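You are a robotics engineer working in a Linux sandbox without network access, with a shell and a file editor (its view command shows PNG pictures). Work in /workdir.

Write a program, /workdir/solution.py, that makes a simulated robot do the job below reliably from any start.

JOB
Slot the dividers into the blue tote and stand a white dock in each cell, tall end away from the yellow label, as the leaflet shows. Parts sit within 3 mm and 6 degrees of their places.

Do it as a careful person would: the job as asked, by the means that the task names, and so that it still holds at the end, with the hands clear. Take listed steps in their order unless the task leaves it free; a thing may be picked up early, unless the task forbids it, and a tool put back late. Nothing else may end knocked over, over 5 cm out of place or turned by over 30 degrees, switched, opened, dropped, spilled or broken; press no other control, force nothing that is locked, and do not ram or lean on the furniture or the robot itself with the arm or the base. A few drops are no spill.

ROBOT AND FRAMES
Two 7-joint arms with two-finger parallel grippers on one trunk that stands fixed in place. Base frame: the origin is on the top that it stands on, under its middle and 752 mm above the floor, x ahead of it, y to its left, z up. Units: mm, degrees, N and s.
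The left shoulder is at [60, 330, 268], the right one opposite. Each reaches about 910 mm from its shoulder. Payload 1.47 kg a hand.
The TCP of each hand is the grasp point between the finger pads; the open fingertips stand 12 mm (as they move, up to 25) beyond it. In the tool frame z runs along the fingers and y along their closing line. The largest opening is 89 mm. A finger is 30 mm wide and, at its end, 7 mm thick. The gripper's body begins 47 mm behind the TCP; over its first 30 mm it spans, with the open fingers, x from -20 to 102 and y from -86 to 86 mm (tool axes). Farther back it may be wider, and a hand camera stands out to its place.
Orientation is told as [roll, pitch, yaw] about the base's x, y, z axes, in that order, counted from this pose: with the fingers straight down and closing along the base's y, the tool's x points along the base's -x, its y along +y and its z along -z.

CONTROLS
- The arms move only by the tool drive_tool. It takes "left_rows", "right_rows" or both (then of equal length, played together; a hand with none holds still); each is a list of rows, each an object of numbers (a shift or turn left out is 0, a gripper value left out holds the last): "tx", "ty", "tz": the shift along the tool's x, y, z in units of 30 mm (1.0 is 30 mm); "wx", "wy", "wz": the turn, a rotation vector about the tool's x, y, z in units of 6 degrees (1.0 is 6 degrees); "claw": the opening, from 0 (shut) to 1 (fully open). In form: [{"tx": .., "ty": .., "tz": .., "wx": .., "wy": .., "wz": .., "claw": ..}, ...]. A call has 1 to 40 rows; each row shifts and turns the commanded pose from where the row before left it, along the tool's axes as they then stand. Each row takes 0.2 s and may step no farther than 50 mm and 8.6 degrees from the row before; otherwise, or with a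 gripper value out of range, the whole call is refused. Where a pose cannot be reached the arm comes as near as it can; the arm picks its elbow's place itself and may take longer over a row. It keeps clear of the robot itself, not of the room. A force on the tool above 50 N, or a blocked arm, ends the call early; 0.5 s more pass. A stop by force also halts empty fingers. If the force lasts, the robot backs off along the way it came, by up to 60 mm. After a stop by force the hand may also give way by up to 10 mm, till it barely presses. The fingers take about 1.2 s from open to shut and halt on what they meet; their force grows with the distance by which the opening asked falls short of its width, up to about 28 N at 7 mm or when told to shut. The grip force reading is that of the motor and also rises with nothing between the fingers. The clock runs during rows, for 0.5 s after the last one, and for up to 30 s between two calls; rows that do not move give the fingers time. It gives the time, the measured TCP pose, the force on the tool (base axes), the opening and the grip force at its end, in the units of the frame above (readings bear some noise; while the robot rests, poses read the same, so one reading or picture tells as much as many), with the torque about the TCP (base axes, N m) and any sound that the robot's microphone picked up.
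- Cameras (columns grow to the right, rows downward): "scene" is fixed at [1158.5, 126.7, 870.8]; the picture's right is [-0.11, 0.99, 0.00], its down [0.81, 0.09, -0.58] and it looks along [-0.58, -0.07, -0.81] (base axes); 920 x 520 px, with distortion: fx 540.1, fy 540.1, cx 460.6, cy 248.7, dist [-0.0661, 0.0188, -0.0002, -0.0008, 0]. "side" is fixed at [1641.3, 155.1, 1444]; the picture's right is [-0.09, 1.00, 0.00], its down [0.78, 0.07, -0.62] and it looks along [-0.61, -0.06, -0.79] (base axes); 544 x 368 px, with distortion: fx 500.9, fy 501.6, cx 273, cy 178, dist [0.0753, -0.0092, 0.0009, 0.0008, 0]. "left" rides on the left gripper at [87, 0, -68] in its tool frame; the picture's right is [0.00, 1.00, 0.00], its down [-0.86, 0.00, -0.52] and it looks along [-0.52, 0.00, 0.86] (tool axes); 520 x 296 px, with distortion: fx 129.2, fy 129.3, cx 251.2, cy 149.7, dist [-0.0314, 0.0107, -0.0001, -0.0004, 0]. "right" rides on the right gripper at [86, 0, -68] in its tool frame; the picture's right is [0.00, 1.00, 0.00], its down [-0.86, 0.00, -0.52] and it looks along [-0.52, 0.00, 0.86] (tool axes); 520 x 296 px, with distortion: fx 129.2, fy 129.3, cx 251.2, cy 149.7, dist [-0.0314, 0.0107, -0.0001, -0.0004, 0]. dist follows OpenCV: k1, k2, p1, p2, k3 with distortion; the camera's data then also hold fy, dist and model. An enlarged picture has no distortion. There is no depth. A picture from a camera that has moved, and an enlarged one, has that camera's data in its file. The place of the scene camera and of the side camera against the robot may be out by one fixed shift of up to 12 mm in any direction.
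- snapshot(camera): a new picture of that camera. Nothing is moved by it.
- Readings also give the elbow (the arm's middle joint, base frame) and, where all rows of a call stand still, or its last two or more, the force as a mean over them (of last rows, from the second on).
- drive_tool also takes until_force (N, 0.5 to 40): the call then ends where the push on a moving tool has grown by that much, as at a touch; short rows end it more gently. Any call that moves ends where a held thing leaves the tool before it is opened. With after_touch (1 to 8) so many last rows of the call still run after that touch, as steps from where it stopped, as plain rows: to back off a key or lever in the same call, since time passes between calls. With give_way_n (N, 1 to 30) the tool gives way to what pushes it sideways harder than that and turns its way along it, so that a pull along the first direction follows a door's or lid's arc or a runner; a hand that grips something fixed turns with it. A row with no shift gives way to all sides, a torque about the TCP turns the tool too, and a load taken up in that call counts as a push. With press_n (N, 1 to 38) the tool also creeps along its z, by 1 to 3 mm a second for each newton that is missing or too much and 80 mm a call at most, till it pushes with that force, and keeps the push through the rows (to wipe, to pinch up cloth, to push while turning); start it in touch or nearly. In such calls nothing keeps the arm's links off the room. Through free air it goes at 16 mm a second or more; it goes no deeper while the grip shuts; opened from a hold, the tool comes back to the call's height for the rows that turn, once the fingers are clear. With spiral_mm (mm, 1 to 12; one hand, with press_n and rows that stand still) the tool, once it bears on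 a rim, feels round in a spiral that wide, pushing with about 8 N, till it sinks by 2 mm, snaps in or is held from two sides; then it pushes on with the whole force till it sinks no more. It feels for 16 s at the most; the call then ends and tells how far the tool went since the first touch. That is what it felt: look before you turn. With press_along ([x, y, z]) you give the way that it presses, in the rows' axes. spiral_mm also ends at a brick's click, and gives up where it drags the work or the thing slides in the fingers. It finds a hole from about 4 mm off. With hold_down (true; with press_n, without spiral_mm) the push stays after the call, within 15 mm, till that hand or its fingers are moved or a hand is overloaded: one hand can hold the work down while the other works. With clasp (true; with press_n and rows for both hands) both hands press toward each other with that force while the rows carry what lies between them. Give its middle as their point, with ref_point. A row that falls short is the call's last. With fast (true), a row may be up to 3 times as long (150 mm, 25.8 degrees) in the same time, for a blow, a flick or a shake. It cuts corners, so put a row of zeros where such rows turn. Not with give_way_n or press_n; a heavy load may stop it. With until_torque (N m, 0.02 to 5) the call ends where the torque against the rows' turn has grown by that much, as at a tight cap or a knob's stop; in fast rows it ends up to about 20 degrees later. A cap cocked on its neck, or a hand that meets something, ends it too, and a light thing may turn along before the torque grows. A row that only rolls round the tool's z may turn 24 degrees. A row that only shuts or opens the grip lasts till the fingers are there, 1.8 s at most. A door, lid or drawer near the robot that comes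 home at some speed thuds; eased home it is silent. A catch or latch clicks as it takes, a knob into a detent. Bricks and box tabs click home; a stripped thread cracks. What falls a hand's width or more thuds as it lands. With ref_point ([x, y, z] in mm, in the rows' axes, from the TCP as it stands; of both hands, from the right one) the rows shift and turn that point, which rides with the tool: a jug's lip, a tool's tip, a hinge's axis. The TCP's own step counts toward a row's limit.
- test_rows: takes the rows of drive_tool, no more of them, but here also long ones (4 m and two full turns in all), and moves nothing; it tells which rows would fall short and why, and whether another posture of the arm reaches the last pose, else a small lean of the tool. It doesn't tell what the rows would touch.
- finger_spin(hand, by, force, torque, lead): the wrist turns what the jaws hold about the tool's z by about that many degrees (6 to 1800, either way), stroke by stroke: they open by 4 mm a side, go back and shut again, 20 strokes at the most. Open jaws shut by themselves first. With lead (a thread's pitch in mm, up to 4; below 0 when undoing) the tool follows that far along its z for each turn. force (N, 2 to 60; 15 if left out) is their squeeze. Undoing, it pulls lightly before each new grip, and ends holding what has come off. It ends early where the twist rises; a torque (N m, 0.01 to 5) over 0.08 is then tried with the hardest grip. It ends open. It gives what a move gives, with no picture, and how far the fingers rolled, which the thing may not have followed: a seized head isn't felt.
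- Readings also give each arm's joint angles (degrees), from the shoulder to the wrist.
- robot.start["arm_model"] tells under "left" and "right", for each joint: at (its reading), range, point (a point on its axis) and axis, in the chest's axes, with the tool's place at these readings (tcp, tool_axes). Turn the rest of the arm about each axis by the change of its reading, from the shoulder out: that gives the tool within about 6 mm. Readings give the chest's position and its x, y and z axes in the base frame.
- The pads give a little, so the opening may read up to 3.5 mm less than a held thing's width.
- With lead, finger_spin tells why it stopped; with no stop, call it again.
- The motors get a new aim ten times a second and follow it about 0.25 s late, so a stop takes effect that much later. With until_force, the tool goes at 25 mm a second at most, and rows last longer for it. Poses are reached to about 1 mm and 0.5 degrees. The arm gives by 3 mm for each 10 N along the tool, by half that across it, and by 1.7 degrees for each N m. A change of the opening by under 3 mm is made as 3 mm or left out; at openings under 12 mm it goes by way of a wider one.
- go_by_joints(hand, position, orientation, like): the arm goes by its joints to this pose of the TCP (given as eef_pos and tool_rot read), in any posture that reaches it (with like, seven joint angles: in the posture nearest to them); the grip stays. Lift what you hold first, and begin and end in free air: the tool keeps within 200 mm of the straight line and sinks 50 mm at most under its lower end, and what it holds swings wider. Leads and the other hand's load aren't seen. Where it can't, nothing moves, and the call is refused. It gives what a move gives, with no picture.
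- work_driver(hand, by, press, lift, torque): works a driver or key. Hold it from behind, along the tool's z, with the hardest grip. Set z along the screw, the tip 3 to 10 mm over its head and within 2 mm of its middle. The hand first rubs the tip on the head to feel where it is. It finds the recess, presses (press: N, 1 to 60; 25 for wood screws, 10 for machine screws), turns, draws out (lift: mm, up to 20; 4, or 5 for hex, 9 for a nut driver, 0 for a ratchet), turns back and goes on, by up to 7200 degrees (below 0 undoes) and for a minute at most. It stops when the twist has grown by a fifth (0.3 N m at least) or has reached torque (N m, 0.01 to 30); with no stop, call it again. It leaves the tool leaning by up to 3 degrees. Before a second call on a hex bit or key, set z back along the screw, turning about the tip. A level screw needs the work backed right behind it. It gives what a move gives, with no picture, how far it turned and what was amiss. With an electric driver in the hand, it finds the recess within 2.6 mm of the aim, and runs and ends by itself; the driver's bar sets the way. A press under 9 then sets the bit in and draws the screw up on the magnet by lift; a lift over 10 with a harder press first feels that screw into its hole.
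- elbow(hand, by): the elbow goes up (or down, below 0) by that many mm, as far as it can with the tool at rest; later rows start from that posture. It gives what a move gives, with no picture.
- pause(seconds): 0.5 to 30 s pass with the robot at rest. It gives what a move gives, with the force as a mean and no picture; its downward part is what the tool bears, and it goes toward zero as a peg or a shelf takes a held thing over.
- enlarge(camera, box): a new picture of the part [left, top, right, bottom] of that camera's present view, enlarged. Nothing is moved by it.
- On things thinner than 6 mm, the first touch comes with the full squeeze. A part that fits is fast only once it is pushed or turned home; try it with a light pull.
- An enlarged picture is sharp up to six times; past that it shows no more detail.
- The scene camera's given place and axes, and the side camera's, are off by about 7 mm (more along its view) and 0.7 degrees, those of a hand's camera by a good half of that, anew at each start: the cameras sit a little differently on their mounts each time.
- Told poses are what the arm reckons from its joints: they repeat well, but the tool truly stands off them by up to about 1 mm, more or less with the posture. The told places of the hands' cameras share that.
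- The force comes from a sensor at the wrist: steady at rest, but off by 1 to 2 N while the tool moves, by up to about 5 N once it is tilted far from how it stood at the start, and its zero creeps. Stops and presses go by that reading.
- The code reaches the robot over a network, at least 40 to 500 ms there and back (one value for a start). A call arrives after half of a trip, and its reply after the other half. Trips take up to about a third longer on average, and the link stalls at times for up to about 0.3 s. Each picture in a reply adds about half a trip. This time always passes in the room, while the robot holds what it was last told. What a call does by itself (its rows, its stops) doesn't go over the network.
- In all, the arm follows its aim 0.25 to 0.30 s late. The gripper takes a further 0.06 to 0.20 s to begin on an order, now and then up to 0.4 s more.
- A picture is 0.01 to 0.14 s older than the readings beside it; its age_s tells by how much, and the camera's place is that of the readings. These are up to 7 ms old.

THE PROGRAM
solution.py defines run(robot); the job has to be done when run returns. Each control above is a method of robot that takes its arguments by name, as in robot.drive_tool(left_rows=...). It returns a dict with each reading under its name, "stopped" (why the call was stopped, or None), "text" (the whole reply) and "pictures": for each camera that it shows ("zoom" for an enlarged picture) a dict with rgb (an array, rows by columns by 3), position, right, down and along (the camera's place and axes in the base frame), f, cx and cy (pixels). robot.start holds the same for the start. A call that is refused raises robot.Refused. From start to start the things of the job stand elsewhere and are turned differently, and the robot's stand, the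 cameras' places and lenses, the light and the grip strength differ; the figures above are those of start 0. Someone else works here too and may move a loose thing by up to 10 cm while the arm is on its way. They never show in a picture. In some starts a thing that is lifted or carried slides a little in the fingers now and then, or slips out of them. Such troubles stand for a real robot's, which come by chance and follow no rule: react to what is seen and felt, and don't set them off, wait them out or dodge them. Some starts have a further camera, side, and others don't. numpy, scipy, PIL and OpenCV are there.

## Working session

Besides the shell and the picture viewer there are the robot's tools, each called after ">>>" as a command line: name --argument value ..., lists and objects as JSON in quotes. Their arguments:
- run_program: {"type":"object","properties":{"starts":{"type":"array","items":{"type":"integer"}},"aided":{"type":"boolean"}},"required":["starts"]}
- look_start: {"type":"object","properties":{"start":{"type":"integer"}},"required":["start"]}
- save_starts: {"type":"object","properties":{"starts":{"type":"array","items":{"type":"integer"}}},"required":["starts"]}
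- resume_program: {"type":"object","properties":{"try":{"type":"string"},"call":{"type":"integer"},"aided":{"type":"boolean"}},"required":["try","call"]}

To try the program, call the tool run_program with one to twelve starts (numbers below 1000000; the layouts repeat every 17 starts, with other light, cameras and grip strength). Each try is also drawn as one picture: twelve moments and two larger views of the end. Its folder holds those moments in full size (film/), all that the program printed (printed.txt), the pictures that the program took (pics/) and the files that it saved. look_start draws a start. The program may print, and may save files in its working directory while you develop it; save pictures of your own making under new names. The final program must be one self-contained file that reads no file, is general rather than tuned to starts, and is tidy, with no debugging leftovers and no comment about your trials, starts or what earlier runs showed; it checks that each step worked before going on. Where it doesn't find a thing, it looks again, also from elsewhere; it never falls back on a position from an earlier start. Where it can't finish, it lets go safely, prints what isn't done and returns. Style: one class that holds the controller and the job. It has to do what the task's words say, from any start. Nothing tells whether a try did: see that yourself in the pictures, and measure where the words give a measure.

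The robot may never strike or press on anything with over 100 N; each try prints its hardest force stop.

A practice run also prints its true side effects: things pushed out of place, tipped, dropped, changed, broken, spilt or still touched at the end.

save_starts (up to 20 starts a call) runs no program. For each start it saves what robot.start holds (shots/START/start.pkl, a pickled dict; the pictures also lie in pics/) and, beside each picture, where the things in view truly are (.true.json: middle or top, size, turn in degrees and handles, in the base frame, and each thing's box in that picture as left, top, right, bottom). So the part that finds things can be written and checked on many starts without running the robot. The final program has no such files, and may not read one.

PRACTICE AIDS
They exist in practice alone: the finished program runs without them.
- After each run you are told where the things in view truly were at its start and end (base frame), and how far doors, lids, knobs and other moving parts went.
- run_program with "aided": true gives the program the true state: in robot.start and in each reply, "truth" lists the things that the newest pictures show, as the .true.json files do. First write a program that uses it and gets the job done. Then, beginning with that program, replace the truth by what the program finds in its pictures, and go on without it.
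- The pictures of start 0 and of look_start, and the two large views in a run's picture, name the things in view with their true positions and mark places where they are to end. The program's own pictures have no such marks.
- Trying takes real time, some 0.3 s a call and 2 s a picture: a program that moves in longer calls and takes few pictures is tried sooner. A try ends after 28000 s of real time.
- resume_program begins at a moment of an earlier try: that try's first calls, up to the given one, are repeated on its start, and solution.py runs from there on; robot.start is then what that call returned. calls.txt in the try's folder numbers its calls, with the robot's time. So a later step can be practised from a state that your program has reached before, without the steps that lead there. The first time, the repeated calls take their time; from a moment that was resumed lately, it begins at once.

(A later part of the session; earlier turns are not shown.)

```bash
cd /workdir && sed -n 520,980p solution.py
```

```text
def hand_balls(opening):
    """The gripper and its camera as balls [x, y, z, radius] in the tool's frame."""
    pad, tip = opening / 2, fingertip(opening)
    half = np.vstack([
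        beads((-12, pad + 3.5, tip - 3), (12, pad + 3.5, tip - 3), 3.5, 5),
        beads((-12, pad + 3.5, tip - 10), (12, pad + 3.5, tip - 10), 3.5, 5),
        beads((-9, pad + 7, tip - 20), (9, pad + 7, tip - 20), 7, 3),
        beads((-9, pad + 8, tip - 32), (9, pad + 8, tip - 32), 8, 3),
        beads((0, pad + 15, tip - 48), (0, pad + 26, tip - 62), 15, 2),
        beads((0, pad + 26, tip - 62), (0, 35, -90), 16, 3),
        beads((87, 14, -80), (50, 14, -100), 22, 2)])
    return np.vstack([half, half * [1, -1, 1, 1], beads((0, 0, -100), (0, 0, -245), 50, 4), [[-35, 0, -95, 32]]])


def moved_balls(pose, balls):
    return np.c_[placed(pose, balls[:, :3]), balls[:, 3]]


def arm_balls(arm, joints, tool_balls):
    """The upper arm, and the rest of the arm with what is given in the tool's frame, as two sets of balls."""
    tool, (shoulder, _, upper, elbow, wrist, _, _), axes = skeleton(arm, joints)
    _, inward, along, elbow_in, forearm, wrist_in, _ = arm.sign * axes
    housing = shoulder + SHOULDER_HOUSING @ [np.cross(inward, along), inward, along]
    return (np.vstack([balls_at(housing, 33), beads(shoulder + 150 * along, upper - 20 * along, 52, 5)]),
            np.vstack([beads(elbow, elbow - 75 * elbow_in, 60, 3), beads(wrist - 300 * forearm, wrist, 55, 8),
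                       beads(wrist - 90 * forearm - 45 * wrist_in, wrist - 55 * wrist_in, 50, 3),
                       moved_balls(tool, tool_balls)]))


# ---------------------------------------------------------------- grasps

def grasp(cost, tips, along, closing, width, spare, press=0, draw=0):
    """A way to hold a thing, in its frame: where the fingertips are, how they point and how they close.

    The jaws come down opened by spare more than its width, go on by press to touch what it lies on,
    and draw back by draw when nearly shut.
    """
    tool = shift(tips - fingertip(width) * along)
    tool[:3, :3] = np.c_[np.cross(closing, along), closing, along]
    return SimpleNamespace(cost=cost, start=tool, held=tool, width=width, opening=width + spare, press=press, draw=draw)


def seating_grasps(kind, pose):
    """The grasps with which a thing can be put into its place, leaving room for the fingers there."""
    grasps = []
    if kind is DOCK:
        for side, lean, spare, height in product((1, -1), (0, 15, -15, 30, -30), (24, 12), (10.5, 14)):
            tips = (2 * height - 19) * Y + (height + 15 * abs(np.sin(np.radians(lean)))) * Z
            cost = abs(lean) / 4 - spare / 12 + 3 * (height - 10.5)
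            grasps.append(grasp(cost, tips, -turn(X, lean)[:3, 2], side * X, 35, spare))
        return grasps
    offsets = (12, 62, -62) if kind is LONG else (COLUMN / 2, -COLUMN / 2, 1.5 * COLUMN, -1.5 * COLUMN)
    for side, (rank, offset) in product((1, -1), enumerate(offsets)):
        grasps += [grasp(10 * rank - spare / 10, Z - side * offset * X, -Z, side * Y, 2.4, spare) for spare in (20, 12)]
        if abs(pose[2, 1]) > 0.99:
            # Slanting jaws reach round a divider that lies flat, and it turns between them as they shut.
            scoop = grasp(10 * rank + 20, -14 * Z - side * offset * X, -Z, side * Y, 2.4, 38, draw=15)
            scoop.start = turn(X, -45 * np.sign(pose[2, 1])) @ scoop.held @ shift(3 * Z)
            grasps.append(scoop)
    return grasps


def leaflet_grasps():
    """The grasps on the leaflet's top edge."""
    _, back, up = LEAFLET_LEAN[:3, :3].T
    return [grasp(abs(offset) / 10, offset * X + 283 * up + 1.5 * back, -up, side * back, 3, 50)
            for offset, side in product((0, 50, -50, 100, -100), (1, -1))]


def moving_grasps(kind, pose):
    """Further grasps, which serve only to bring a thing to where it can be taken properly."""
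    grasps = []
    if kind is DOCK:
        for (closing, width), side, lean, depth, spare in product(((X, 39), (Y, 61), (Z, 44)), (1, -1),
                                                                  range(0, 360, 15), (4, -6, -12), (26, 16)):
            along = -turn(closing, lean)[:3, :3] @ np.roll(closing, 1)
            cost = 12 * (1 + along @ pose[2, :3]) - depth / 2 + width / 12 - spare / 2
            grasps.append(grasp(cost, 4 * pose[2, :3] + depth * along - 2 * Z, along, side * closing, width, spare))
        return grasps
    down = -unit(pose[2, :3] * [0, 1, 1])
    through, edgewise = np.copysign(1, down[1]) * Y, np.copysign(1, down[2]) * Z
    drop, span = np.abs(down[1:]) @ [[1.2, 34], [17, 2.4]]
    for side, offset in product((1, -1), range(-80, 81, 10)):
        cost, middle = abs(offset) / 15, offset * X
        grasps += [grasp(cost - depth / 2 - spare / 8, middle + depth * through, through, side * Z, 34, spare)
                   for depth, spare in product((9, 5), (18, 10))]
        grasps.append(grasp(3 * cost + 6, middle - 3 * edgewise, edgewise, side * Y, 2.4, 14))
        if span > 28:
            grasps.append(grasp(cost, middle + drop * down, down, side * np.cross(X, down), span, 12, press=2))
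    return grasps


# ---------------------------------------------------------------- the controller and the job

HANDS = ("left", "right")
HOVER, AMPLE_ROOM, MARGIN = 68, 8, 14
# The fingers don't fit into a cell, so a dock is let go just above the floor; it lands a little toward its tall end.
DOCK_RELEASE, DOCK_SKID = 5, 1.4
SEEN, PLAIN, SURE = 0.35, 0.43, 0.6


def lowest(kind, pose):
    return placed(pose, kind.corners)[:, 2].min()


def solid(kind, pose):
    return kind.planes @ inverse(pose)


def twins(kind, pose):
    """The poses in which a thing looks just as it does in this one."""
    return [pose] if kind is DOCK else [pose, pose @ turn(Z, 180)]


def lookalikes(kind, pose):
    """The poses that are easily taken for this one."""
    return [pose, pose @ turn(Z if kind is DOCK else X, 180)]


def resting(kind, face):
    """The poses in which a part lies with one face on the mat."""
    plane, yaws = kind.planes[face], range(0, 360, 6) if kind is DOCK else range(0, 180, 2)
    return np.array([shift(-plane[3] * Z) @ turn(Z, yaw) @ upward(-plane[:3]) for yaw in yaws])


def runs_along(divider_pose, solids):
    """Whether a divider would run along a part that is known already."""
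    spine = balls_at(placed(divider_pose, box((-45, 45), (0,), (0,))), 10)
    return (clearances(spine, solids[len(GROUND):]) < 0).all(0).any()


def guesses(kind, frame, views, solids):
    """Batches of poses that a part may have round a frame: first upright, then fallen in ever less usual ways."""
    def matches(poses, count):
        return [pose for view in views[:2] for pose in match(kind, frame @ poses, view, 220, count)]

    if kind is DOCK:
        yield [pose @ flip for pose in matches(resting(kind, 4), 8) for flip in FLIPS[:2]]
        lying = [pose for face in range(6) for pose in matches(resting(kind, face), 12)]
        yield sift([pose for pose in lying if has_room(pose, solids)], views, solids)
        yield sift(rummage(frame, views, solids), views, solids)
    else:
        yield matches(resting(kind, 4), 8)
        rolled = np.array([shift(25 * Z) @ turn(Z, yaw) @ turn(X, roll)
                           for yaw, roll in product(range(0, 180, 2), range(0, 180, 20))])
        for view in views[:2]:
            fresh = [pose for pose in match(kind, frame @ rolled, view, 220, 30) if not runs_along(pose, solids)]
            yield [pose for guess in fresh[:7]
                   for pose in lookalikes(kind, sound(kind, guess, view.pose[:3, 3], views, solids))]


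def corner_gap(kind, pose, other):
    return np.linalg.norm(placed(pose, kind.corners) - placed(other, kind.corners), axis=1).max()


def settled(kind, pose):
    """A pose in the tote's frame, laid flat if it is about so on one level; or else None."""
    plane = kind.planes[np.argmin(kind.planes[:, :3] @ pose[2, :3])]
    flat = upward(-pose[:3, :3] @ plane[:3]) @ pose
    flat[:3, 3] = pose[:3, 3]
    feet = placed(flat, 0.9 * kind.corners[np.abs(kind.corners @ plane[:3] + plane[3]) < 1])[:, :2]
    levels = {max(top[-1, 2] for top in LEVELS if (top[0, :2] < foot).all() and (foot < top[-1, :2]).all())
              for foot in feet}
    flat[2, 3] = max(levels) - plane[3]
    return flat if (len(levels) == 1 or kind is not DOCK) and corner_gap(kind, flat, pose) < 6 else None


def level_spread(pose, reach, angle):
    """The spread, in a thing's own axes, of its shifts and turns on a level."""
    up = np.abs(pose[2, :3])
    return np.r_[0.1 + reach * (1 - up), 0.05 + angle * up ** 2]


def fills(thing, place):
    """Whether a thing sits in a place. A divider's ends hide in the slots, so it is seen less well lengthwise."""
    limits = [2.35, 2.35, 6, 6, 6, 4.5] if place.kind is DOCK else [8, 2.4, 4, 8, 2, 1.2]
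    return thing.kind is place.kind and any(
        np.linalg.norm((step_between(place.pose, pose) / limits).reshape(2, 3), axis=1).max() < 1
        for pose in twins(thing.kind, thing.pose))


def points_down(tool):
    return tool[2, 2] < -0.45


def suitable(thing, poses, has_way_on):
    """The first twenty of some poses from which there would be a way on for a thing."""
    origin, found = thing.pose, []
    for thing.pose in poses:
        if len(found) < 20 and has_way_on():
            found.append(thing.pose)
    thing.pose = origin
    return found


def release_opening(width):
    return max(width + 7, 14)


def slide_spread(grip):
    """How far a held thing may be off: little along the jaws' closing line, and more where it can slide."""
    closing = np.abs(grip[:3, 1])
    return np.r_[3 - 2 * closing, 0.7 + 1.3 * closing]


class TotePacker:
    """Sees, plans and moves. A step that fails raises RuntimeError, and the job goes on from a fresh look."""

    def __init__(self, robot):
        self.robot = robot
        self.mishaps = (RuntimeError, ValueError, cv2.error, robot.Refused)
        self.readings = dict(robot.start)
        self.arms = {hand: arm_model(robot.start, hand) for hand in HANDS}
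        self.mounts = {camera: np.zeros(6) for camera in robot.start["pictures"]}
        self.lenses = {camera: make_view(picture, camera, np.zeros(6), NO_BALLS)
                       for camera, picture in robot.start["pictures"].items()}
        self.on_tool = {hand: inverse(self.tool(hand)) @ self.lenses[hand].told for hand in HANDS}
        self.fixed_cameras = [camera for camera in self.lenses if camera not in HANDS]
        self.trunk = np.vstack([beads(0 * Z, 900 * Z, 45, 19)] +
                               [beads(arm.points[0] - 260 * Z, arm.points[0], 58, 7)
                                for arm in self.arms.values()])
        self.goals = {hand: self.tool(hand) for hand in HANDS}
        self.calibrations, self.rests = dict.fromkeys(HANDS, 0.0), {}
        self.tote, self.leaflet, self.leaflet_home, self.ground = None, None, None, NO_SOLIDS
        self.places, self.things, self.tried_grips = [], [], []
        self.load = None

    # -------- readings and plain moves

    def call(self, control, **arguments):
        reply = getattr(self.robot, control)(**arguments)
        self.readings.update(reply)
        return reply

    def tool(self, hand):
        pose = shift(self.readings[hand + "_eef_pos"])
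        pose[:3, :3] = Rotation.from_euler("xyz", self.readings[hand + "_tool_rot"], degrees=True).as_matrix()
        return pose @ FINGERS_DOWN

    def aim(self, hand):
        """The commanded pose, from which rows count: the tool stands a little off it, unless it was stopped."""
        step = step_between(self.tool(hand), self.goals[hand])
        return self.tool(hand) @ motion(0.7 * step * (np.abs(step).max() < 1.5))

    def joints(self, hand):
        return np.array(self.readings[hand + "_joint angles"])

    def opening(self, hand):
        return float(np.clip(self.readings[hand + "_opening"], 0, WIDEST))

    def set_jaws(self, hand, opening):
        self.call("drive_tool", **{hand + "_rows": [{"claw": min(float(opening) / WIDEST, 1.0)}, {}]})

    def glide(self, hand, goal, pace=5, force=15):
        """Moves the tool in a straight line, by pace mm a row, and tells whether it met less than that force."""
        step = step_between(self.aim(hand), goal)
        self.goals[hand] = goal
        count = int(min(39, max(np.linalg.norm(step[:3]) / pace, np.linalg.norm(step[3:]) / 6))) + 1
        rows = []
        for index in range(count):
            row = np.r_[step[:3] @ motion(step * index / count)[:3, :3] / 30, step[3:] / 6] / count
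            rows.append(dict(zip(("tx", "ty", "tz", "wx", "wy", "wz"), row.tolist())))
        return not self.call("drive_tool", until_force=force, **{hand + "_rows": rows})["stopped"]

    # -------- keeping clear

    def solids(self, *without):
        """All that stands on the table, but for the leaflet and the things named."""
        things = [thing for thing in self.things if not any(thing is other for other in without)]
        return np.vstack([self.ground] + [solid(thing.kind, thing.pose)[None] for thing in things])

    def body(self, postures):
        """The trunk, and the arms in the postures given for their hands, as balls."""
        arms = (arm_balls(self.arms[hand], joints, hand_balls(self.opening(hand))) for hand, joints in postures.items())
        return np.vstack([self.trunk, *chain(*arms)])

    def furniture(self):
        return np.array([solid(LEAFLET, self.leaflet), face_planes(placed(self.leaflet, LEAFLET_STAND)),
                         face_planes(placed(self.tote, SHELF))])

    def room(self, hand, postures, tool_balls, solids, margin=6):
        """The least clearance over some postures; beyond margin, that from furniture and robot counts a third."""
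        other, furniture, least = HANDS[hand == "left"], self.furniture(), AMPLE_ROOM
        rest = self.body({other: self.rests[other]})
        for joints in postures:
            upper, lower = arm_balls(self.arms[hand], joints, tool_balls)
            wide = min((cdist(lower[:, :3], rest[:, :3]) - lower[:, 3:] - rest[:, 3]).min(),
                       clearances(np.vstack([upper, lower]), furniture).min())
            least = min(least, (wide - margin) / 3, clearances(lower, solids).min(initial=least) + 2, joints[1] + 55)
        return least

    def can_glide(self, hand, goal):
        joints = solve(self.arms[hand], goal, self.joints(hand))
        return joints is not None and self.room(hand, [joints], hand_balls(self.opening(hand)), NO_SOLIDS) > -1

    def route(self, hand, goal):
        """Postures that lead to the goal, drawn up toward the rest posture as far as the way needs it."""
        start, balls, solids = self.joints(hand), hand_balls(self.opening(hand)), self.solids()
        if self.load:
            thing = self.load.thing
            outer = balls_at(thing.kind.edges[::3, 0], 0)
            balls, solids = np.vstack([balls, moved_balls(inverse(self.load.grip), outer)]), self.solids(thing)
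        at_ends, best = self.room(hand, [start, goal], balls, solids), None
        pulls = [[0] + 5 * [share] + [0] for share in (0, 0.08, 0.2, 0.5, 1)] + [[1] + 5 * [0.2] + [0]]
        for shares in sorted(product(pulls, repeat=2), key=np.sum):
            stops = [start]
            for end, share in zip((start, goal, goal), shares + (0,)):
                stop = end + (self.rests[hand] - end) * share
                count = int(np.ceil(np.abs((stop - stops[-1]) * [1, 1, 1, 1, 1, 1, 0.3]).max() / 60))
                stops += list(np.linspace(stops[-1], stop, count + 1)[1:])
            room = self.room(hand, chain(*(np.linspace(a, b, 16) for a, b in zip(stops, stops[1:]))), balls, solids)
            if best is None or room > best.room + 0.3:
                best = SimpleNamespace(room=room, stops=stops[1:])
            if best.room > at_ends - 0.7:
                break
        if best.room < min(at_ends - 0.7, -1):
            raise RuntimeError(f"the {hand} arm has no free way")
        return best.stops

    def swing(self, hand, joints, halvings=2):
        """Moves an arm by its joints; a way that the robot refuses is tried in halves."""
        pose = skeleton(self.arms[hand], joints)[0]
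        angles = Rotation.from_matrix((pose @ FINGERS_DOWN)[:3, :3]).as_euler("xyz", degrees=True)
        try:
            self.call("go_by_joints", hand=hand, position=pose[:3, 3].tolist(), orientation=angles.tolist(),
                      like=joints.tolist())
        except self.robot.Refused:
            if not halvings:
                raise
            for stop in ((self.joints(hand) + joints) / 2, joints):
                self.swing(hand, stop, halvings - 1)
        self.goals[hand] = pose
        self.check_load()
        if max(apart(self.tool(hand), pose)) > 6:
            raise RuntimeError(f"the {hand} arm fell short of its goal")

    def travel(self, hand, goal):
        """Takes an arm through free air to a posture."""
        for joints in self.route(hand, goal):
            self.swing(hand, joints)

    def park(self, hand):
        if np.abs(self.joints(hand) - self.rests[hand]).max() > 15:
            self.travel(hand, self.rests[hand])

    def reach(self, hand, goal):
        """Takes an arm to a posture, once the other one is out of its way."""
        self.park(HANDS[hand == "left"])
        self.travel(hand, goal)

    # -------- seeing

    def view(self, camera, points=None):
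        """A new picture; given points, it is enlarged as far as it still shows them."""
        if points is None:
            picture = self.call("snapshot", camera=camera)["pictures"][camera]
        else:
            lens = self.lenses[camera]
            told = self.tool(camera) @ self.on_tool[camera] if camera in HANDS else lens.told
            lens.pose = told @ motion(self.mounts[camera])
            size = np.array(lens.rgb.shape[1::-1])
            pixels = np.clip(project(lens, points), 0, size)
            half = size / 2 * np.clip(((np.ptp(pixels, axis=0) + 24) / size).max(), 1 / 6, 0.9)
            middle = np.clip((pixels.min(0) + pixels.max(0)) / 2, half, size - half)
            part = np.r_[middle - half, middle + half].astype(int).tolist()
            picture = self.call("enlarge", camera=camera, box=part)["pictures"]["zoom"]
        return make_view(picture, camera, self.mounts[camera], self.body({hand: self.joints(hand) for hand in HANDS}))

    def anchor(self, view, kind, pose, spread):
        """Corrects a view's pose by a shape whose pose is known, and tells how plainly it shows that shape."""
        solids = self.solids()
        found = (locate if spread[0] > 2 else search)(kind, pose, 1.5 * np.array(spread), [view], solids)
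        found = polish(kind, found, spread, [view], solids, pose)
        plainness = score(kind, found, [view], solids)
        if plainness > SEEN:
            view.pose = pose @ inverse(found) @ view.pose
        return plainness

    def calibrate_hand(self, hand):
        """Finds from the open fingers how the hand's camera sits on its mount, unless that is well known."""
        if self.calibrations[hand] < 0.72:
            view = self.view(hand, placed(self.tool(hand), FINGERS.corners))
            plainness = self.anchor(view, FINGERS, self.tool(hand), [3, 3, 3, 0.25, 0.25, 0.25])
            if plainness > self.calibrations[hand]:
                self.calibrations[hand], self.mounts[hand] = plainness, step_between(view.told, view.pose)

    def calibrate_fixed(self, camera):
        """Finds from the tote and its mat how a fixed camera stands."""
        view = self.view(camera, placed(self.tote, MAT))
        self.anchor(view, STATION, self.tote, [14, 14, 14, 0.5, 0.5, 0.5])
        self.mounts[camera] = step_between(view.told, view.pose)

    def go_look(self, point, distance, heading):
        """Brings a hand's camera over a point, looking about that way, and gives that hand."""
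        ways = sorted((3 * abs(lean) + abs(yaw) + back + np.linalg.norm(self.arms[hand].points[0] - point) / 2,
                       hand, lean, yaw, back) for hand, lean, yaw, back in
                      product(HANDS, (0, 20, -20, 40, -40), range(-180, 180, 30), (0, 80)))
        best = None
        for cost, hand, lean, yaw, back in ways:
            if best and best.cost < cost:
                break
            aim = shift(point) @ turn(Z, heading + yaw) @ turn(Y, lean) @ FINGERS_DOWN
            joints = posture(self.arms[hand], aim @ shift([-10, 0, -distance - back]))
            room = 0 if joints is None else self.room(hand, [joints], hand_balls(WIDEST), self.solids(), MARGIN)
            cost += 3 * (AMPLE_ROOM - room) ** 2
            if room > 0 and (best is None or cost < best.cost):
                best = SimpleNamespace(cost=cost, hand=hand, joints=joints)
        if best is None:
            raise RuntimeError("no camera can be brought to where it is needed")
        self.reach(best.hand, best.joints)
        self.set_jaws(best.hand, WIDEST)
        self.calibrate_hand(best.hand)
        return best.hand

    def heading(self):
        return np.degrees(np.arctan2(self.tote[1, 0], self.tote[0, 0]))

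    def find_tote(self, view):
        """Looks for the tote and its label in a wide view, and tells whether they show."""
        turns = np.array([shift([500, 0, 4]) @ turn(Z, yaw) for yaw in range(0, 180, 3)])
        labels = np.vstack([box(range(-30, 31, 5), [-113], range(10, 31, 5)),
                            box(range(-30, 31, 5), range(-140, -119, 5), [0])])
        for pose in match(TOTE, turns, view, 600, 6):
            pose = search(TOTE, pose, [3, 3, 0, 0, 0, 1.5], [view], NO_SOLIDS)
            sides = np.array([pose @ turn(Z, yaw) for yaw in range(0, 360, 90)])
            yellow = np.sort(sample(channel(view, "yellow"), project(view, placed(sides, labels))))[:, -20:].mean(1)
            if yellow.max() > 20:
                self.tote = sides[yellow.argmax()]
                return True
        return False

    def measure_tote(self):
        """Measures the tote with a hand's camera from opposite sides, so that the camera's errors cancel."""
        views = []
        for heading in (-90, 90, -90):
            hand = self.go_look(self.tote[:3, 3], 150, self.heading() + heading)
            views = views[-1:] + [self.view(hand, placed(self.tote, 1.25 * TOTE.corners))]
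            self.tote = locate(TOTE, self.tote, [20, 20, 7, 0, 0, 1], views, NO_SOLIDS)
        self.tote = polish(TOTE, self.tote, [3, 3, 3, 0, 0, 1], views, NO_SOLIDS)
        if score(TOTE, self.tote, views, NO_SOLIDS) < SEEN:
            raise RuntimeError("the tote does not show from close by")

    def find_leaflet(self, views):
        """Finds the board behind the tote in the first view, and measures it in all of them."""
        steps = motion(list(product(range(-30, 30, 6), range(-40, 41, 5), [0], [0], [0], range(-12, 13))))
        poses = []
        for x in range(-240, 241, 60):
            middle = self.tote @ shift([x, 205, TABLE])
            fits = agreement(LEAFLET, middle @ steps, outlines(LEAFLET, middle, views[:1], NO_SOLIDS), 3)
            poses.append(search(LEAFLET, middle @ steps[fits.argmax()], [3, 3, 2, 0.3, 0.3, 0.7], views[:1], NO_SOLIDS))
        pose = max(poses, key=lambda pose: score(LEAFLET, pose, views[:1], NO_SOLIDS))
        if score(LEAFLET, pose, views[:1], NO_SOLIDS) < SEEN:
            raise RuntimeError("the leaflet was not found")
        pose = self.tote @ motion(step_between(self.tote, pose) * [1, 1, 0, 0, 0, 1]) @ shift(TABLE * Z)
        pose = search(LEAFLET, pose, [3, 3, 0, 0, 0, 0.7], views, NO_SOLIDS)
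        self.leaflet = polish(LEAFLET, pose, [3, 3, 0, 0, 0, 1], views, NO_SOLIDS)

    def find_workplace(self, attempt):
        """Finds the tote and the leaflet, at each attempt from elsewhere, and calibrates the cameras."""
```

```bash
cd /workdir && sed -n 980,1425p solution.py
```

```text
        """Finds the tote and the leaflet, at each attempt from elsewhere, and calibrates the cameras."""
        for hand in HANDS:
            self.glide(hand, shift(max(0, 340 + 15 * attempt - self.tool(hand)[2, 3]) * Z) @ self.tool(hand))
        cameras = np.roll(self.fixed_cameras + list(HANDS), -attempt).tolist()
        view = next(filter(self.find_tote, map(self.view, cameras)), None)
        if view is None:
            raise RuntimeError("the tote was not found")
        self.find_leaflet([view])
        for hand, arm in self.arms.items():
            x, y, _ = self.tote[:3, 3] - arm.points[0]
            toward = shift(arm.points[0]) @ turn(Z, np.degrees(np.arctan2(y, x)))
            self.rests[hand] = posture(arm, toward @ shift([230, 0, 250]) @ turn(Z, 90 * arm.sign) @ FINGERS_DOWN)
        self.measure_tote()
        for hand in HANDS:
            self.park(hand)
            self.calibrate_hand(hand)
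        for camera in self.fixed_cameras:
            self.calibrate_fixed(camera)
        self.find_leaflet([self.view(camera) for camera in self.lenses])
        self.leaflet_home = self.leaflet
        self.ground = np.array([face_planes(corners) for corners in GROUND]) @ inverse(self.tote)
        self.places = [SimpleNamespace(kind=kind, pose=self.tote @ pose) for kind, pose in PLACES]

    # -------- keeping track of the parts

    def missing(self, kind):
        return sum(place.kind is kind for place in self.places) - sum(thing.kind is kind for thing in self.things)

    def forget(self, thing):
        self.things = [other for other in self.things if other is not thing]

    def fit(self, kind, pose, spread, views, *without):
        """The part that the views show near a pose, with a score that tells how plainly."""
        solids = self.solids(*without)
        pose = polish(kind, search(kind, pose, spread, views, solids), spread, views, solids, pose)
        plainness = score(kind, pose, views, solids)
        flat = settled(kind, inverse(self.tote) @ pose)
        if flat is not None:
            pose = polish(kind, self.tote @ flat, level_spread(flat, 2, 2), views, solids)
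        elif kind is not DOCK:
            sunk = clearances(balls_at(placed(pose, kind.corners), 0), solids[:len(LEVELS)]).min(initial=0)
            pose = shift(-sunk * Z) @ pose
        return SimpleNamespace(kind=kind, pose=pose, score=plainness)

    def recognise(self, thing, spread, views):
        """A known part as the views show it, a dock either way round."""
        poses = lookalikes(DOCK, thing.pose) if thing.kind is DOCK else [thing.pose]
        return max((self.fit(thing.kind, pose, spread, views, thing) for pose in poses), key=lambda seen: seen.score)

    def credible(self, thing, views):
        """Whether a dock has room where it seems to be, or a divider shows brown that is no other divider's."""
        if thing.kind is DOCK:
            return has_room(thing.pose, np.vstack([self.solids(), self.furniture()]))
        others = self.solids(*(other for other in self.things if other.kind is DOCK))[len(GROUND):]
        points, values = placed(thing.pose, box(np.linspace(-90, 90, 12), (0,), (-6, 6))), [[0]]
        free = (clearances(balls_at(points, 2), others) > 0).all(1)
        for view in views:
            cast = redness(np.percentile(self.lenses[view.camera].rgb, 99, axis=(0, 1)))
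            brown = redness(sample(view.rgb, project(view, points[None]))[0]) - cast
            shown = in_sight(view, points, self.solids()[len(LEVELS):])
            values.append((brown * free * in_sight(view, points, others, 1000))[shown])
        return np.median(np.hstack(values)) > 0.035

    def adopt(self, found, views):
        """Keeps the credible ones of some new parts. Where that makes too many of a kind, the faintest goes."""
        for thing in sorted(found, key=lambda thing: -thing.score):
            if self.credible(thing, views):
                self.things.append(thing)
            if self.missing(thing.kind) < 0:
                self.forget(min((other for other in self.things if other.kind is thing.kind),
                                key=lambda other: other.score + self.seated(other) - 0.08 * (other is thing)))

    def detect(self, kind, frame, views, thorough):
        """The unknown parts of one kind that the views may show round a frame."""
        found, sure = [], [thing.pose for thing in self.things if thing.kind is kind and thing.score > SURE]
        for batch in guesses(kind, frame, views, self.solids()):
            for guess in batch:
                if all(max(apart(pose, guess)) > 10 for pose in sure):
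                    seen = self.fit(kind, guess, [4, 4, 3, 3, 3, 3], views)
                    if seen.score > SEEN and self.credible(seen, views):
                        found.append(seen)
                        sure += twins(kind, seen.pose) if seen.score > SURE else []
            spots = {tuple(np.round(thing.pose[:2, 3] / 40)) for thing in found if thing.score > SURE}
            if not thorough or (kind is DOCK and len(spots) >= self.missing(kind)):
                break
        return found

    def survey(self, point, thorough):
        """Takes stock round a point from several sides, if thorough of fallen parts too; gives what shows faintly."""
        frame = shift([*point[:2], self.tote[2, 3]]) @ turn(Z, self.heading())
        region, views = placed(frame, box((-130, 130), (-190, 190), (20,))), []
        for heading in (0, 90, 180, -90) if thorough else (0, 180):
            views.append(self.view(self.go_look(frame[:3, 3], 220, self.heading() + heading), region))
            self.anchor(views[-1], STATION, self.tote, [1.5, 1.5, 1.5, 0.3, 0.3, 0.3])
        views += [self.view(camera, region) for camera in self.fixed_cameras]
        return self.take_stock("tan", frame, views, thorough) + self.take_stock("white", frame, views, thorough)

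    def take_stock(self, colour, frame, views, thorough):
        """Brings what is known of the parts of one colour round a frame up to date; gives what shows faintly."""
        def refit(thing, reach):
            return self.fit(thing.kind, thing.pose, 1.5 + level_spread(thing.pose, reach, reach), views, thing)

        near = [thing for thing in self.things
                if thing.kind.colour == colour and apart(frame, thing.pose)[0] < (190 if thorough else 150)]
        found = []
        for thing, seen in [(thing, refit(thing, 2)) for thing in near if not self.seated(thing)]:
            if seen.score > 0.85 * thing.score:
                thing.pose = seen.pose
            else:
                # It is pushed aside or half hidden, so it stays only if nothing plainer takes its place.
                self.forget(thing)
                thing.score = min(seen.score + 0.15, PLAIN + 0.05)
                found.append(thing)
        for kind in filter(self.missing, KINDS):
            found += self.detect(kind, frame, views, thorough) if kind.colour == colour else []
        self.adopt([thing for thing in found if thing.score > PLAIN], views)
        due = (self.open_places() + self.places[-1:])[0].kind
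        for thing in filter(self.seated, near):
            if thing.kind is due and refit(thing, 0).score < 0.8 * SEEN:
                self.forget(thing)
        return [thing for thing in found if SEEN < thing.score <= PLAIN and self.credible(thing, views)]

    def find_parts(self, hints):
        """Looks round until every part shows plainly, first at the hints; in the end a fainter one will do."""
        near = list(placed(self.tote, box((-250, 250), (10,), (0,))))
        far = list(placed(self.tote, box((0, -330, 330), (-110, 130), (0,))))
        faint = []
        for point, thorough in chain(product(hints, [True]), product(near + far, [False]), product(far + near, [True])):
            if any(map(self.missing, KINDS)):
                faint += self.survey(point, thorough)
        faint.sort(key=lambda thing: thing.score)
        self.things += [thing for thing in faint if self.missing(thing.kind)][-1:]

    def seated(self, thing):
        return any(fills(thing, place) for place in self.places)

    def open_places(self):
        return [place for place in self.places if not any(fills(thing, place) for thing in self.things)]

    # -------- planning

    def approach(self, hand, thing, pose, *openings):
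        """The cost of bringing the tool to a pose, with the postures behind it and above it; or None."""
        arm, solids = self.arms[hand], self.solids(thing)
        balls = np.vstack([hand_balls(min(opening, WIDEST)) for opening in openings])
        if (not points_down(pose) or np.linalg.norm(pose[:3, 3] - 247 * pose[:3, 2] - arm.points[0]) > 725
                or clearances(moved_balls(pose, balls), solids).min() < -2):
            return None
        best = None
        for swivel in (0, -30, 30):
            postures = [posture(arm, pose, swivel)]
            if postures[0] is not None:
                postures += [solve(arm, stop, postures[0]) for stop in
                             (pose @ shift(-20 * Z), pose @ shift(-HOVER * Z), shift(HOVER * Z) @ pose)]
            if any(joints is None for joints in postures) or near_singular(postures):
                continue
            room = self.room(hand, postures, balls, solids, MARGIN)
            cost = abs(swivel) / 60 + (AMPLE_ROOM - room) ** 2 / 5 + 6 * max(0, 2.5 - room)
            if room > 0 and (best is None or cost < best.cost):
                best = SimpleNamespace(cost=cost, behind=postures[2], above=postures[3])
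        return best

    def plan(self, thing, grasps, targets, any_way=False):
        """The cheapest way, or any, to carry a thing to one of the target poses; or None."""
        best, grasps = None, [hold for hold in grasps if any(points_down(target @ hold.held) for target in targets)]
        for hold, hand in product(sorted(grasps, key=lambda hold: hold.cost), HANDS):
            if best and (any_way or best.cost <= hold.cost):
                break
            start = thing.pose @ hold.start
            failures = sum(max(apart(start, tried)) < 8 for tried in self.tried_grips)
            taking = self.approach(hand, thing, start, hold.opening, hold.opening if hold.draw else hold.width)
            for target in targets if taking else ():
                leaving = self.approach(hand, thing, target @ hold.held, release_opening(hold.width))
                if leaving:
                    swing = np.abs(taking.above - leaving.above).max() + np.abs(taking.above - self.joints(hand))[1]
                    cost = hold.cost + taking.cost + leaving.cost + swing / 200 + 8 * failures
                    if best is None or cost < best.cost:
                        best = SimpleNamespace(cost=cost, thing=thing, hand=hand, hold=hold, target=target,
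                                               taking=taking, leaving=leaving)
        return best

    def spots(self, thing, poses):
        """Those of some poses in the tote's frame where there is room for a thing, the nearest first."""
        skin = balls_at(thing.kind.edges[:, 0], 10 if thing.kind is DOCK else -1)
        solids = self.solids(thing)[len(LEVELS):]
        return sorted((pose for pose in self.tote @ poses if clearances(moved_balls(pose, skin), solids).min() > 0),
                      key=lambda pose: apart(thing.pose, pose)[0])

    def plan_aside(self, thing):
        """A way to put a thing where, and as, it can be taken for seating; or None.

        Failing that, a divider is let go at a slant to lie down by itself, and a fallen dock is turned round first.
        """
        def plan_move(targets, any_way=False):
            return self.plan(thing, moving_grasps(thing.kind, thing.pose), targets, any_way)

        kind, goal = thing.kind, next(place for place in self.open_places() if place.kind is thing.kind)
        spots = self.spots(thing, SPOTS[kind.name])
        useful = suitable(thing, spots, lambda: self.plan_seating(thing, goal, 2 if kind is DOCK else None))
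        plan = plan_move(useful)
        if plan is None and kind is not DOCK:
            return plan_move([shift(12 * Z) @ spot @ turn(X, roll) for spot, roll in product(useful, (45, -45))])
        if plan is None and thing.pose[2, 2] < 0.9:
            falls = [inverse(resting(DOCK, 4)[0]) @ resting(DOCK, face)[0] for face in range(4)]
            return plan_move([pose for fall in falls for pose in suitable(
                thing, [spot @ fall for spot in spots], lambda: plan_move(useful, any_way=True))])
        return plan

    def plan_seating(self, thing, place, choice=None):
        """A way to put a thing into a place, unless another loose part lies there; or None."""
        way_in = box(np.linspace(-1, 1, 41), (-0.8, 0.8), np.linspace(-1, 1.5, 12)) * place.kind.corners[-1]
        strays = self.solids(thing, *filter(self.seated, self.things))[len(GROUND):]
        if (clearances(balls_at(placed(place.pose, way_in), 1), strays) < 0).any():
            return None
        grasps = sorted(seating_grasps(thing.kind, thing.pose), key=lambda hold: hold.cost)[:choice]
        return self.plan(thing, grasps, twins(thing.kind, shift(DOCK_RELEASE * (thing.kind is DOCK) * Z) @ place.pose))

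    def plan_next(self, place):
        """The next carry toward filling a place, or None."""
        def urgency(thing):
            """What lies in the tote or on top of something goes first, then what is nearest."""
            x, y, z = step_between(self.tote, thing.pose)[:3]
            can_wait = max(abs(x), abs(y)) > 125 and z + lowest(thing.kind, np.eye(4)) < 5
            return can_wait, min(np.linalg.norm(thing.pose[:3, 3] - arm.points[0]) for arm in self.arms.values())

        loose = sorted((thing for thing in self.things if thing.kind is place.kind and not self.seated(thing)),
                       key=urgency)
        for _, group in groupby(loose, key=lambda thing: urgency(thing)[0]):
            group = list(group)
            for plan in chain((self.plan_seating(thing, place) for thing in group), map(self.plan_aside, group)):
                if plan:
                    return plan
        return None

    def plan_leaflet(self, place):
        """Where the leaflet has to stand for the next carry to become possible."""
        origin = self.leaflet
        try:
            for offset in (0, 130, -130, 190, -190):
                self.leaflet = self.leaflet_home @ shift(offset * X)
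                way = np.linspace(placed(origin, LEAFLET.edges[:, 0]), placed(self.leaflet, LEAFLET.edges[:, 0]), 8)
                if (clearances(balls_at(np.vstack(way), 4), self.solids()[len(LEVELS):]).min() > 0
                        and clearances(self.trunk, self.furniture()).min() > 0 and self.plan_next(place)):
                    return self.leaflet
        finally:
            self.leaflet = origin
        self.things = [thing for thing in self.things if self.seated(thing)]
        raise RuntimeError(f"no {place.kind.name} can be taken")

    # -------- carrying

    def check_load(self):
        """Raises if what was held is no longer between the fingers."""
        if self.load and ("left the tool" in str(self.readings["stopped"])
                          or self.opening(self.load.hand) < 0.55 * self.load.hold.width):
            thing, self.load = self.load.thing, None
            self.forget(thing)
            raise RuntimeError(f"a {thing.kind.name} slipped out")

    def pick(self, plan):
        hand, thing, hold = plan.hand, plan.thing, plan.hold
        self.reach(hand, plan.taking.behind)
        self.set_jaws(hand, hold.opening + 30)
        views = [self.view(hand, placed(thing.pose, 1.3 * thing.kind.corners))]
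        seen = self.recognise(thing, level_spread(thing.pose, 3, 2), views)
        if seen.score < SEEN:
            self.forget(thing)
            raise RuntimeError(f"a {thing.kind.name} is not where it was")
        turned, thing.pose = apart(thing.pose, seen.pose)[1] > 15, seen.pose
        if turned:
            raise RuntimeError(f"a {thing.kind.name} stands another way round than it seemed to")
        start = thing.pose @ hold.start
        self.set_jaws(hand, hold.opening)
        self.glide(hand, start @ shift(-(HOVER - 15) * Z))
        self.glide(hand, start @ shift(3 * hold.press * Z), pace=2, force=6)
        if step_between(self.tool(hand), start)[2] < 4:
            if hold.press:
                self.glide(hand, self.tool(hand) @ shift(hold.press * Z))
            if hold.draw:
                self.set_jaws(hand, 12)
                self.glide(hand, start @ shift(-hold.draw * Z), pace=1.5)
            self.set_jaws(hand, 0)
        if abs(self.opening(hand) - hold.width) > 0.8 + 0.2 * hold.width:
            self.forget(thing)
            self.let_go(hand, hold.opening)
            raise RuntimeError(f"a {thing.kind.name} could not be gripped")
        plan.grip, self.load = hold.held, plan
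        self.glide(hand, shift(HOVER * Z) @ self.tool(hand))
        self.check_load()

    def tote_views(self, hand, kind, pose):
        """Close views of a part at the tote, each set right by the tote's rim."""
        points = np.vstack([placed(pose, kind.corners), placed(self.tote, TOTE.corners[1::2])])
        views = [self.view(camera, points) for camera in [hand] + self.fixed_cameras]
        for view in views:
            self.anchor(view, TOTE, self.tote, [1, 1, 1, 0.3, 0.3, 0.3])
        close = self.view(hand, placed(pose, 1.2 * kind.corners))
        close.pose = views[0].pose
        return [close] + views[1:]

    def see_load(self):
        """The held part as the pictures show it: near where it should be, unless it is much plainer elsewhere."""
        hand, thing, spread = self.load.hand, self.load.thing, slide_spread(self.load.grip)
        thing.pose = self.tool(hand) @ inverse(self.load.grip)
        views = self.tote_views(hand, thing.kind, thing.pose)
        near = self.fit(thing.kind, thing.pose, spread, views, thing)
        if thing.kind is DOCK and near.score > PLAIN:
            return near
        far = locate(thing.kind, thing.pose, 4 * spread, views, self.solids(thing))
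        far = self.fit(thing.kind, far, spread, views, thing)
        return far if far.score > near.score + (0.25 if thing.kind is DOCK else 0.05) else near

    def line_up(self, rise):
        """Moves the load to that far above its target, by where the pictures show it to be in the fingers."""
        load, goal = self.load, shift(rise * Z) @ self.load.target
        self.glide(load.hand, goal @ load.grip)
        for _ in range(3):
            self.check_load()
            seen = self.see_load()
            grip = inverse(seen.pose) @ self.tool(load.hand)
            needed = SEEN if max(apart(grip, load.hold.held)) < 15 else PLAIN
            if seen.score > needed and self.can_glide(load.hand, goal @ grip):
                load.grip = grip
            self.glide(load.hand, goal @ load.grip)
            if corner_gap(seen.kind, seen.pose, goal) < 1.2:
                break

    def lower(self):
        """Lowers the load on to its target, and tells whether it came down there."""
        load = self.load
        rise = 8 + max(0, self.tote[2, 3] + RIM - lowest(load.thing.kind, load.target))
        self.line_up(rise)
        end = shift(-1.5 * Z) @ load.target @ shift(-DOCK_SKID * (load.thing.kind is DOCK) * Y)
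        self.glide(load.hand, end @ load.grip, pace=3, force=8)
        short = self.tool(load.hand)[2, 3] - (load.target @ load.grip)[2, 3]
        if short > 8:
            self.check_load()
            self.glide(load.hand, shift((rise - short) * Z) @ self.tool(load.hand))
        return short <= 8

    def let_go(self, hand, opening):
        self.load = None
        self.set_jaws(hand, opening)
        self.glide(hand, self.tool(hand) @ shift(-HOVER * Z))

    def put(self, plan):
        """Sets the load down at its target and sees how it stands; what will not go down there is taken back."""
        hand, thing, origin = plan.hand, plan.thing, plan.thing.pose
        self.travel(hand, plan.leaving.above)
        if not any(self.lower() for _ in range(3)):
            if not plan.hold.draw:
                self.glide(hand, skeleton(self.arms[hand], plan.leaving.above)[0])
                self.travel(hand, plan.taking.above)
                plan.target = origin
                self.lower()
            raise RuntimeError(f"a {thing.kind.name} would not go down")
        self.let_go(hand, release_opening(self.opening(hand)))
        thing.pose = plan.target
        views = self.tote_views(hand, thing.kind, thing.pose)
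        seen = self.recognise(thing, [2 if thing.kind is DOCK else 0.3, 2, 3, 1, 1, 2], views)
        if seen.score < SEEN or corner_gap(thing.kind, seen.pose, thing.pose) > 8:
            self.forget(thing)
            raise RuntimeError(f"a {thing.kind.name} did not stay as it was put")
        thing.pose = seen.pose

    def carry(self, plan):
        """Carries out a plan. Its grip counts against later plans until the part is seated."""
        self.tried_grips.append(plan.thing.pose @ plan.hold.start)
        self.pick(plan)
        self.put(plan)
        if self.seated(plan.thing):
            self.tried_grips = []

    def move_leaflet(self, goal):
        """Takes the leaflet by its top edge and moves it along its length, barely off the table."""
        ways = [(self.approach(hand, None, self.leaflet @ hold.held, hold.opening), hand, hold)
                for hand, hold in product(HANDS, leaflet_grasps())]
        ways = [(way, hand, hold) for way, hand, hold in ways
                if way and solve(self.arms[hand], goal @ hold.held, way.behind) is not None]
        if not ways:
            raise RuntimeError("the leaflet is out of reach")
        way, hand, hold = min(ways, key=lambda choice: choice[0].cost + choice[2].cost + abs(choice[0].behind[6]) / 90)
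        self.reach(hand, way.behind)
        self.set_jaws(hand, hold.opening)
        if self.glide(hand, self.leaflet @ hold.held, force=4):
            self.set_jaws(hand, 0)
            for stop in (shift(4 * Z) @ self.leaflet, shift(4 * Z) @ goal, goal):
                self.glide(hand, stop @ hold.held)
            self.leaflet = self.tool(hand) @ inverse(hold.held)
        self.let_go(hand, hold.opening)
        self.park(hand)
        self.find_leaflet([self.view(camera) for camera in self.lenses])

    # -------- the job

    def free_hands(self):
        """Sets down what is still held, and lifts the hands off the work."""
        if self.load:
            hand, thing = self.load.hand, self.load.thing
            self.glide(hand, shift(-self.tool(hand)[2, 3] * Z) @ self.tool(hand), pace=4, force=4)
            self.let_go(hand, release_opening(self.opening(hand)))
            self.forget(thing)
        for hand in HANDS:
            if self.tool(hand)[2, 3] < 110:
                self.glide(hand, shift((120 - self.tool(hand)[2, 3]) * Z) @ self.tool(hand))

    def pack(self):
        hints, setbacks = [], 0
        for _ in range(90):
            try:
                if not self.places:
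                    self.find_workplace(setbacks)
                if setbacks or not self.things:
                    self.find_parts(hints)
                if not self.open_places():
                    return
                plan = self.plan_next(self.open_places()[0])
                if plan:
                    self.carry(plan)
                    hints, setbacks = [], 0
                else:
                    self.move_leaflet(self.plan_leaflet(self.open_places()[0]))
            except self.mishaps as setback:
                print(f"Setback: {setback}.")
                lower_hand = min((self.tool(hand)[:3, 3] for hand in HANDS), key=lambda point: point[2])
                hints = [lower_hand] if self.things else []
                self.free_hands()
                setbacks += 1
                if setbacks > 7:
                    return

    def run(self):
        self.pack()
        for _ in range(3):
            if self.places and corner_gap(LEAFLET, self.leaflet, self.leaflet_home) > 20:
                with suppress(*self.mishaps):
                    self.move_leaflet(self.leaflet_home)
        for hand in self.rests:
            with suppress(*self.mishaps):
                self.park(hand)
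        undone = [place.kind.name for place in self.open_places()] if self.places else ["everything"]
        print("Not in place: " + ", ".join(undone) + "." if undone else "The tote is packed.")


def run(robot):
    TotePacker(robot).run()
```

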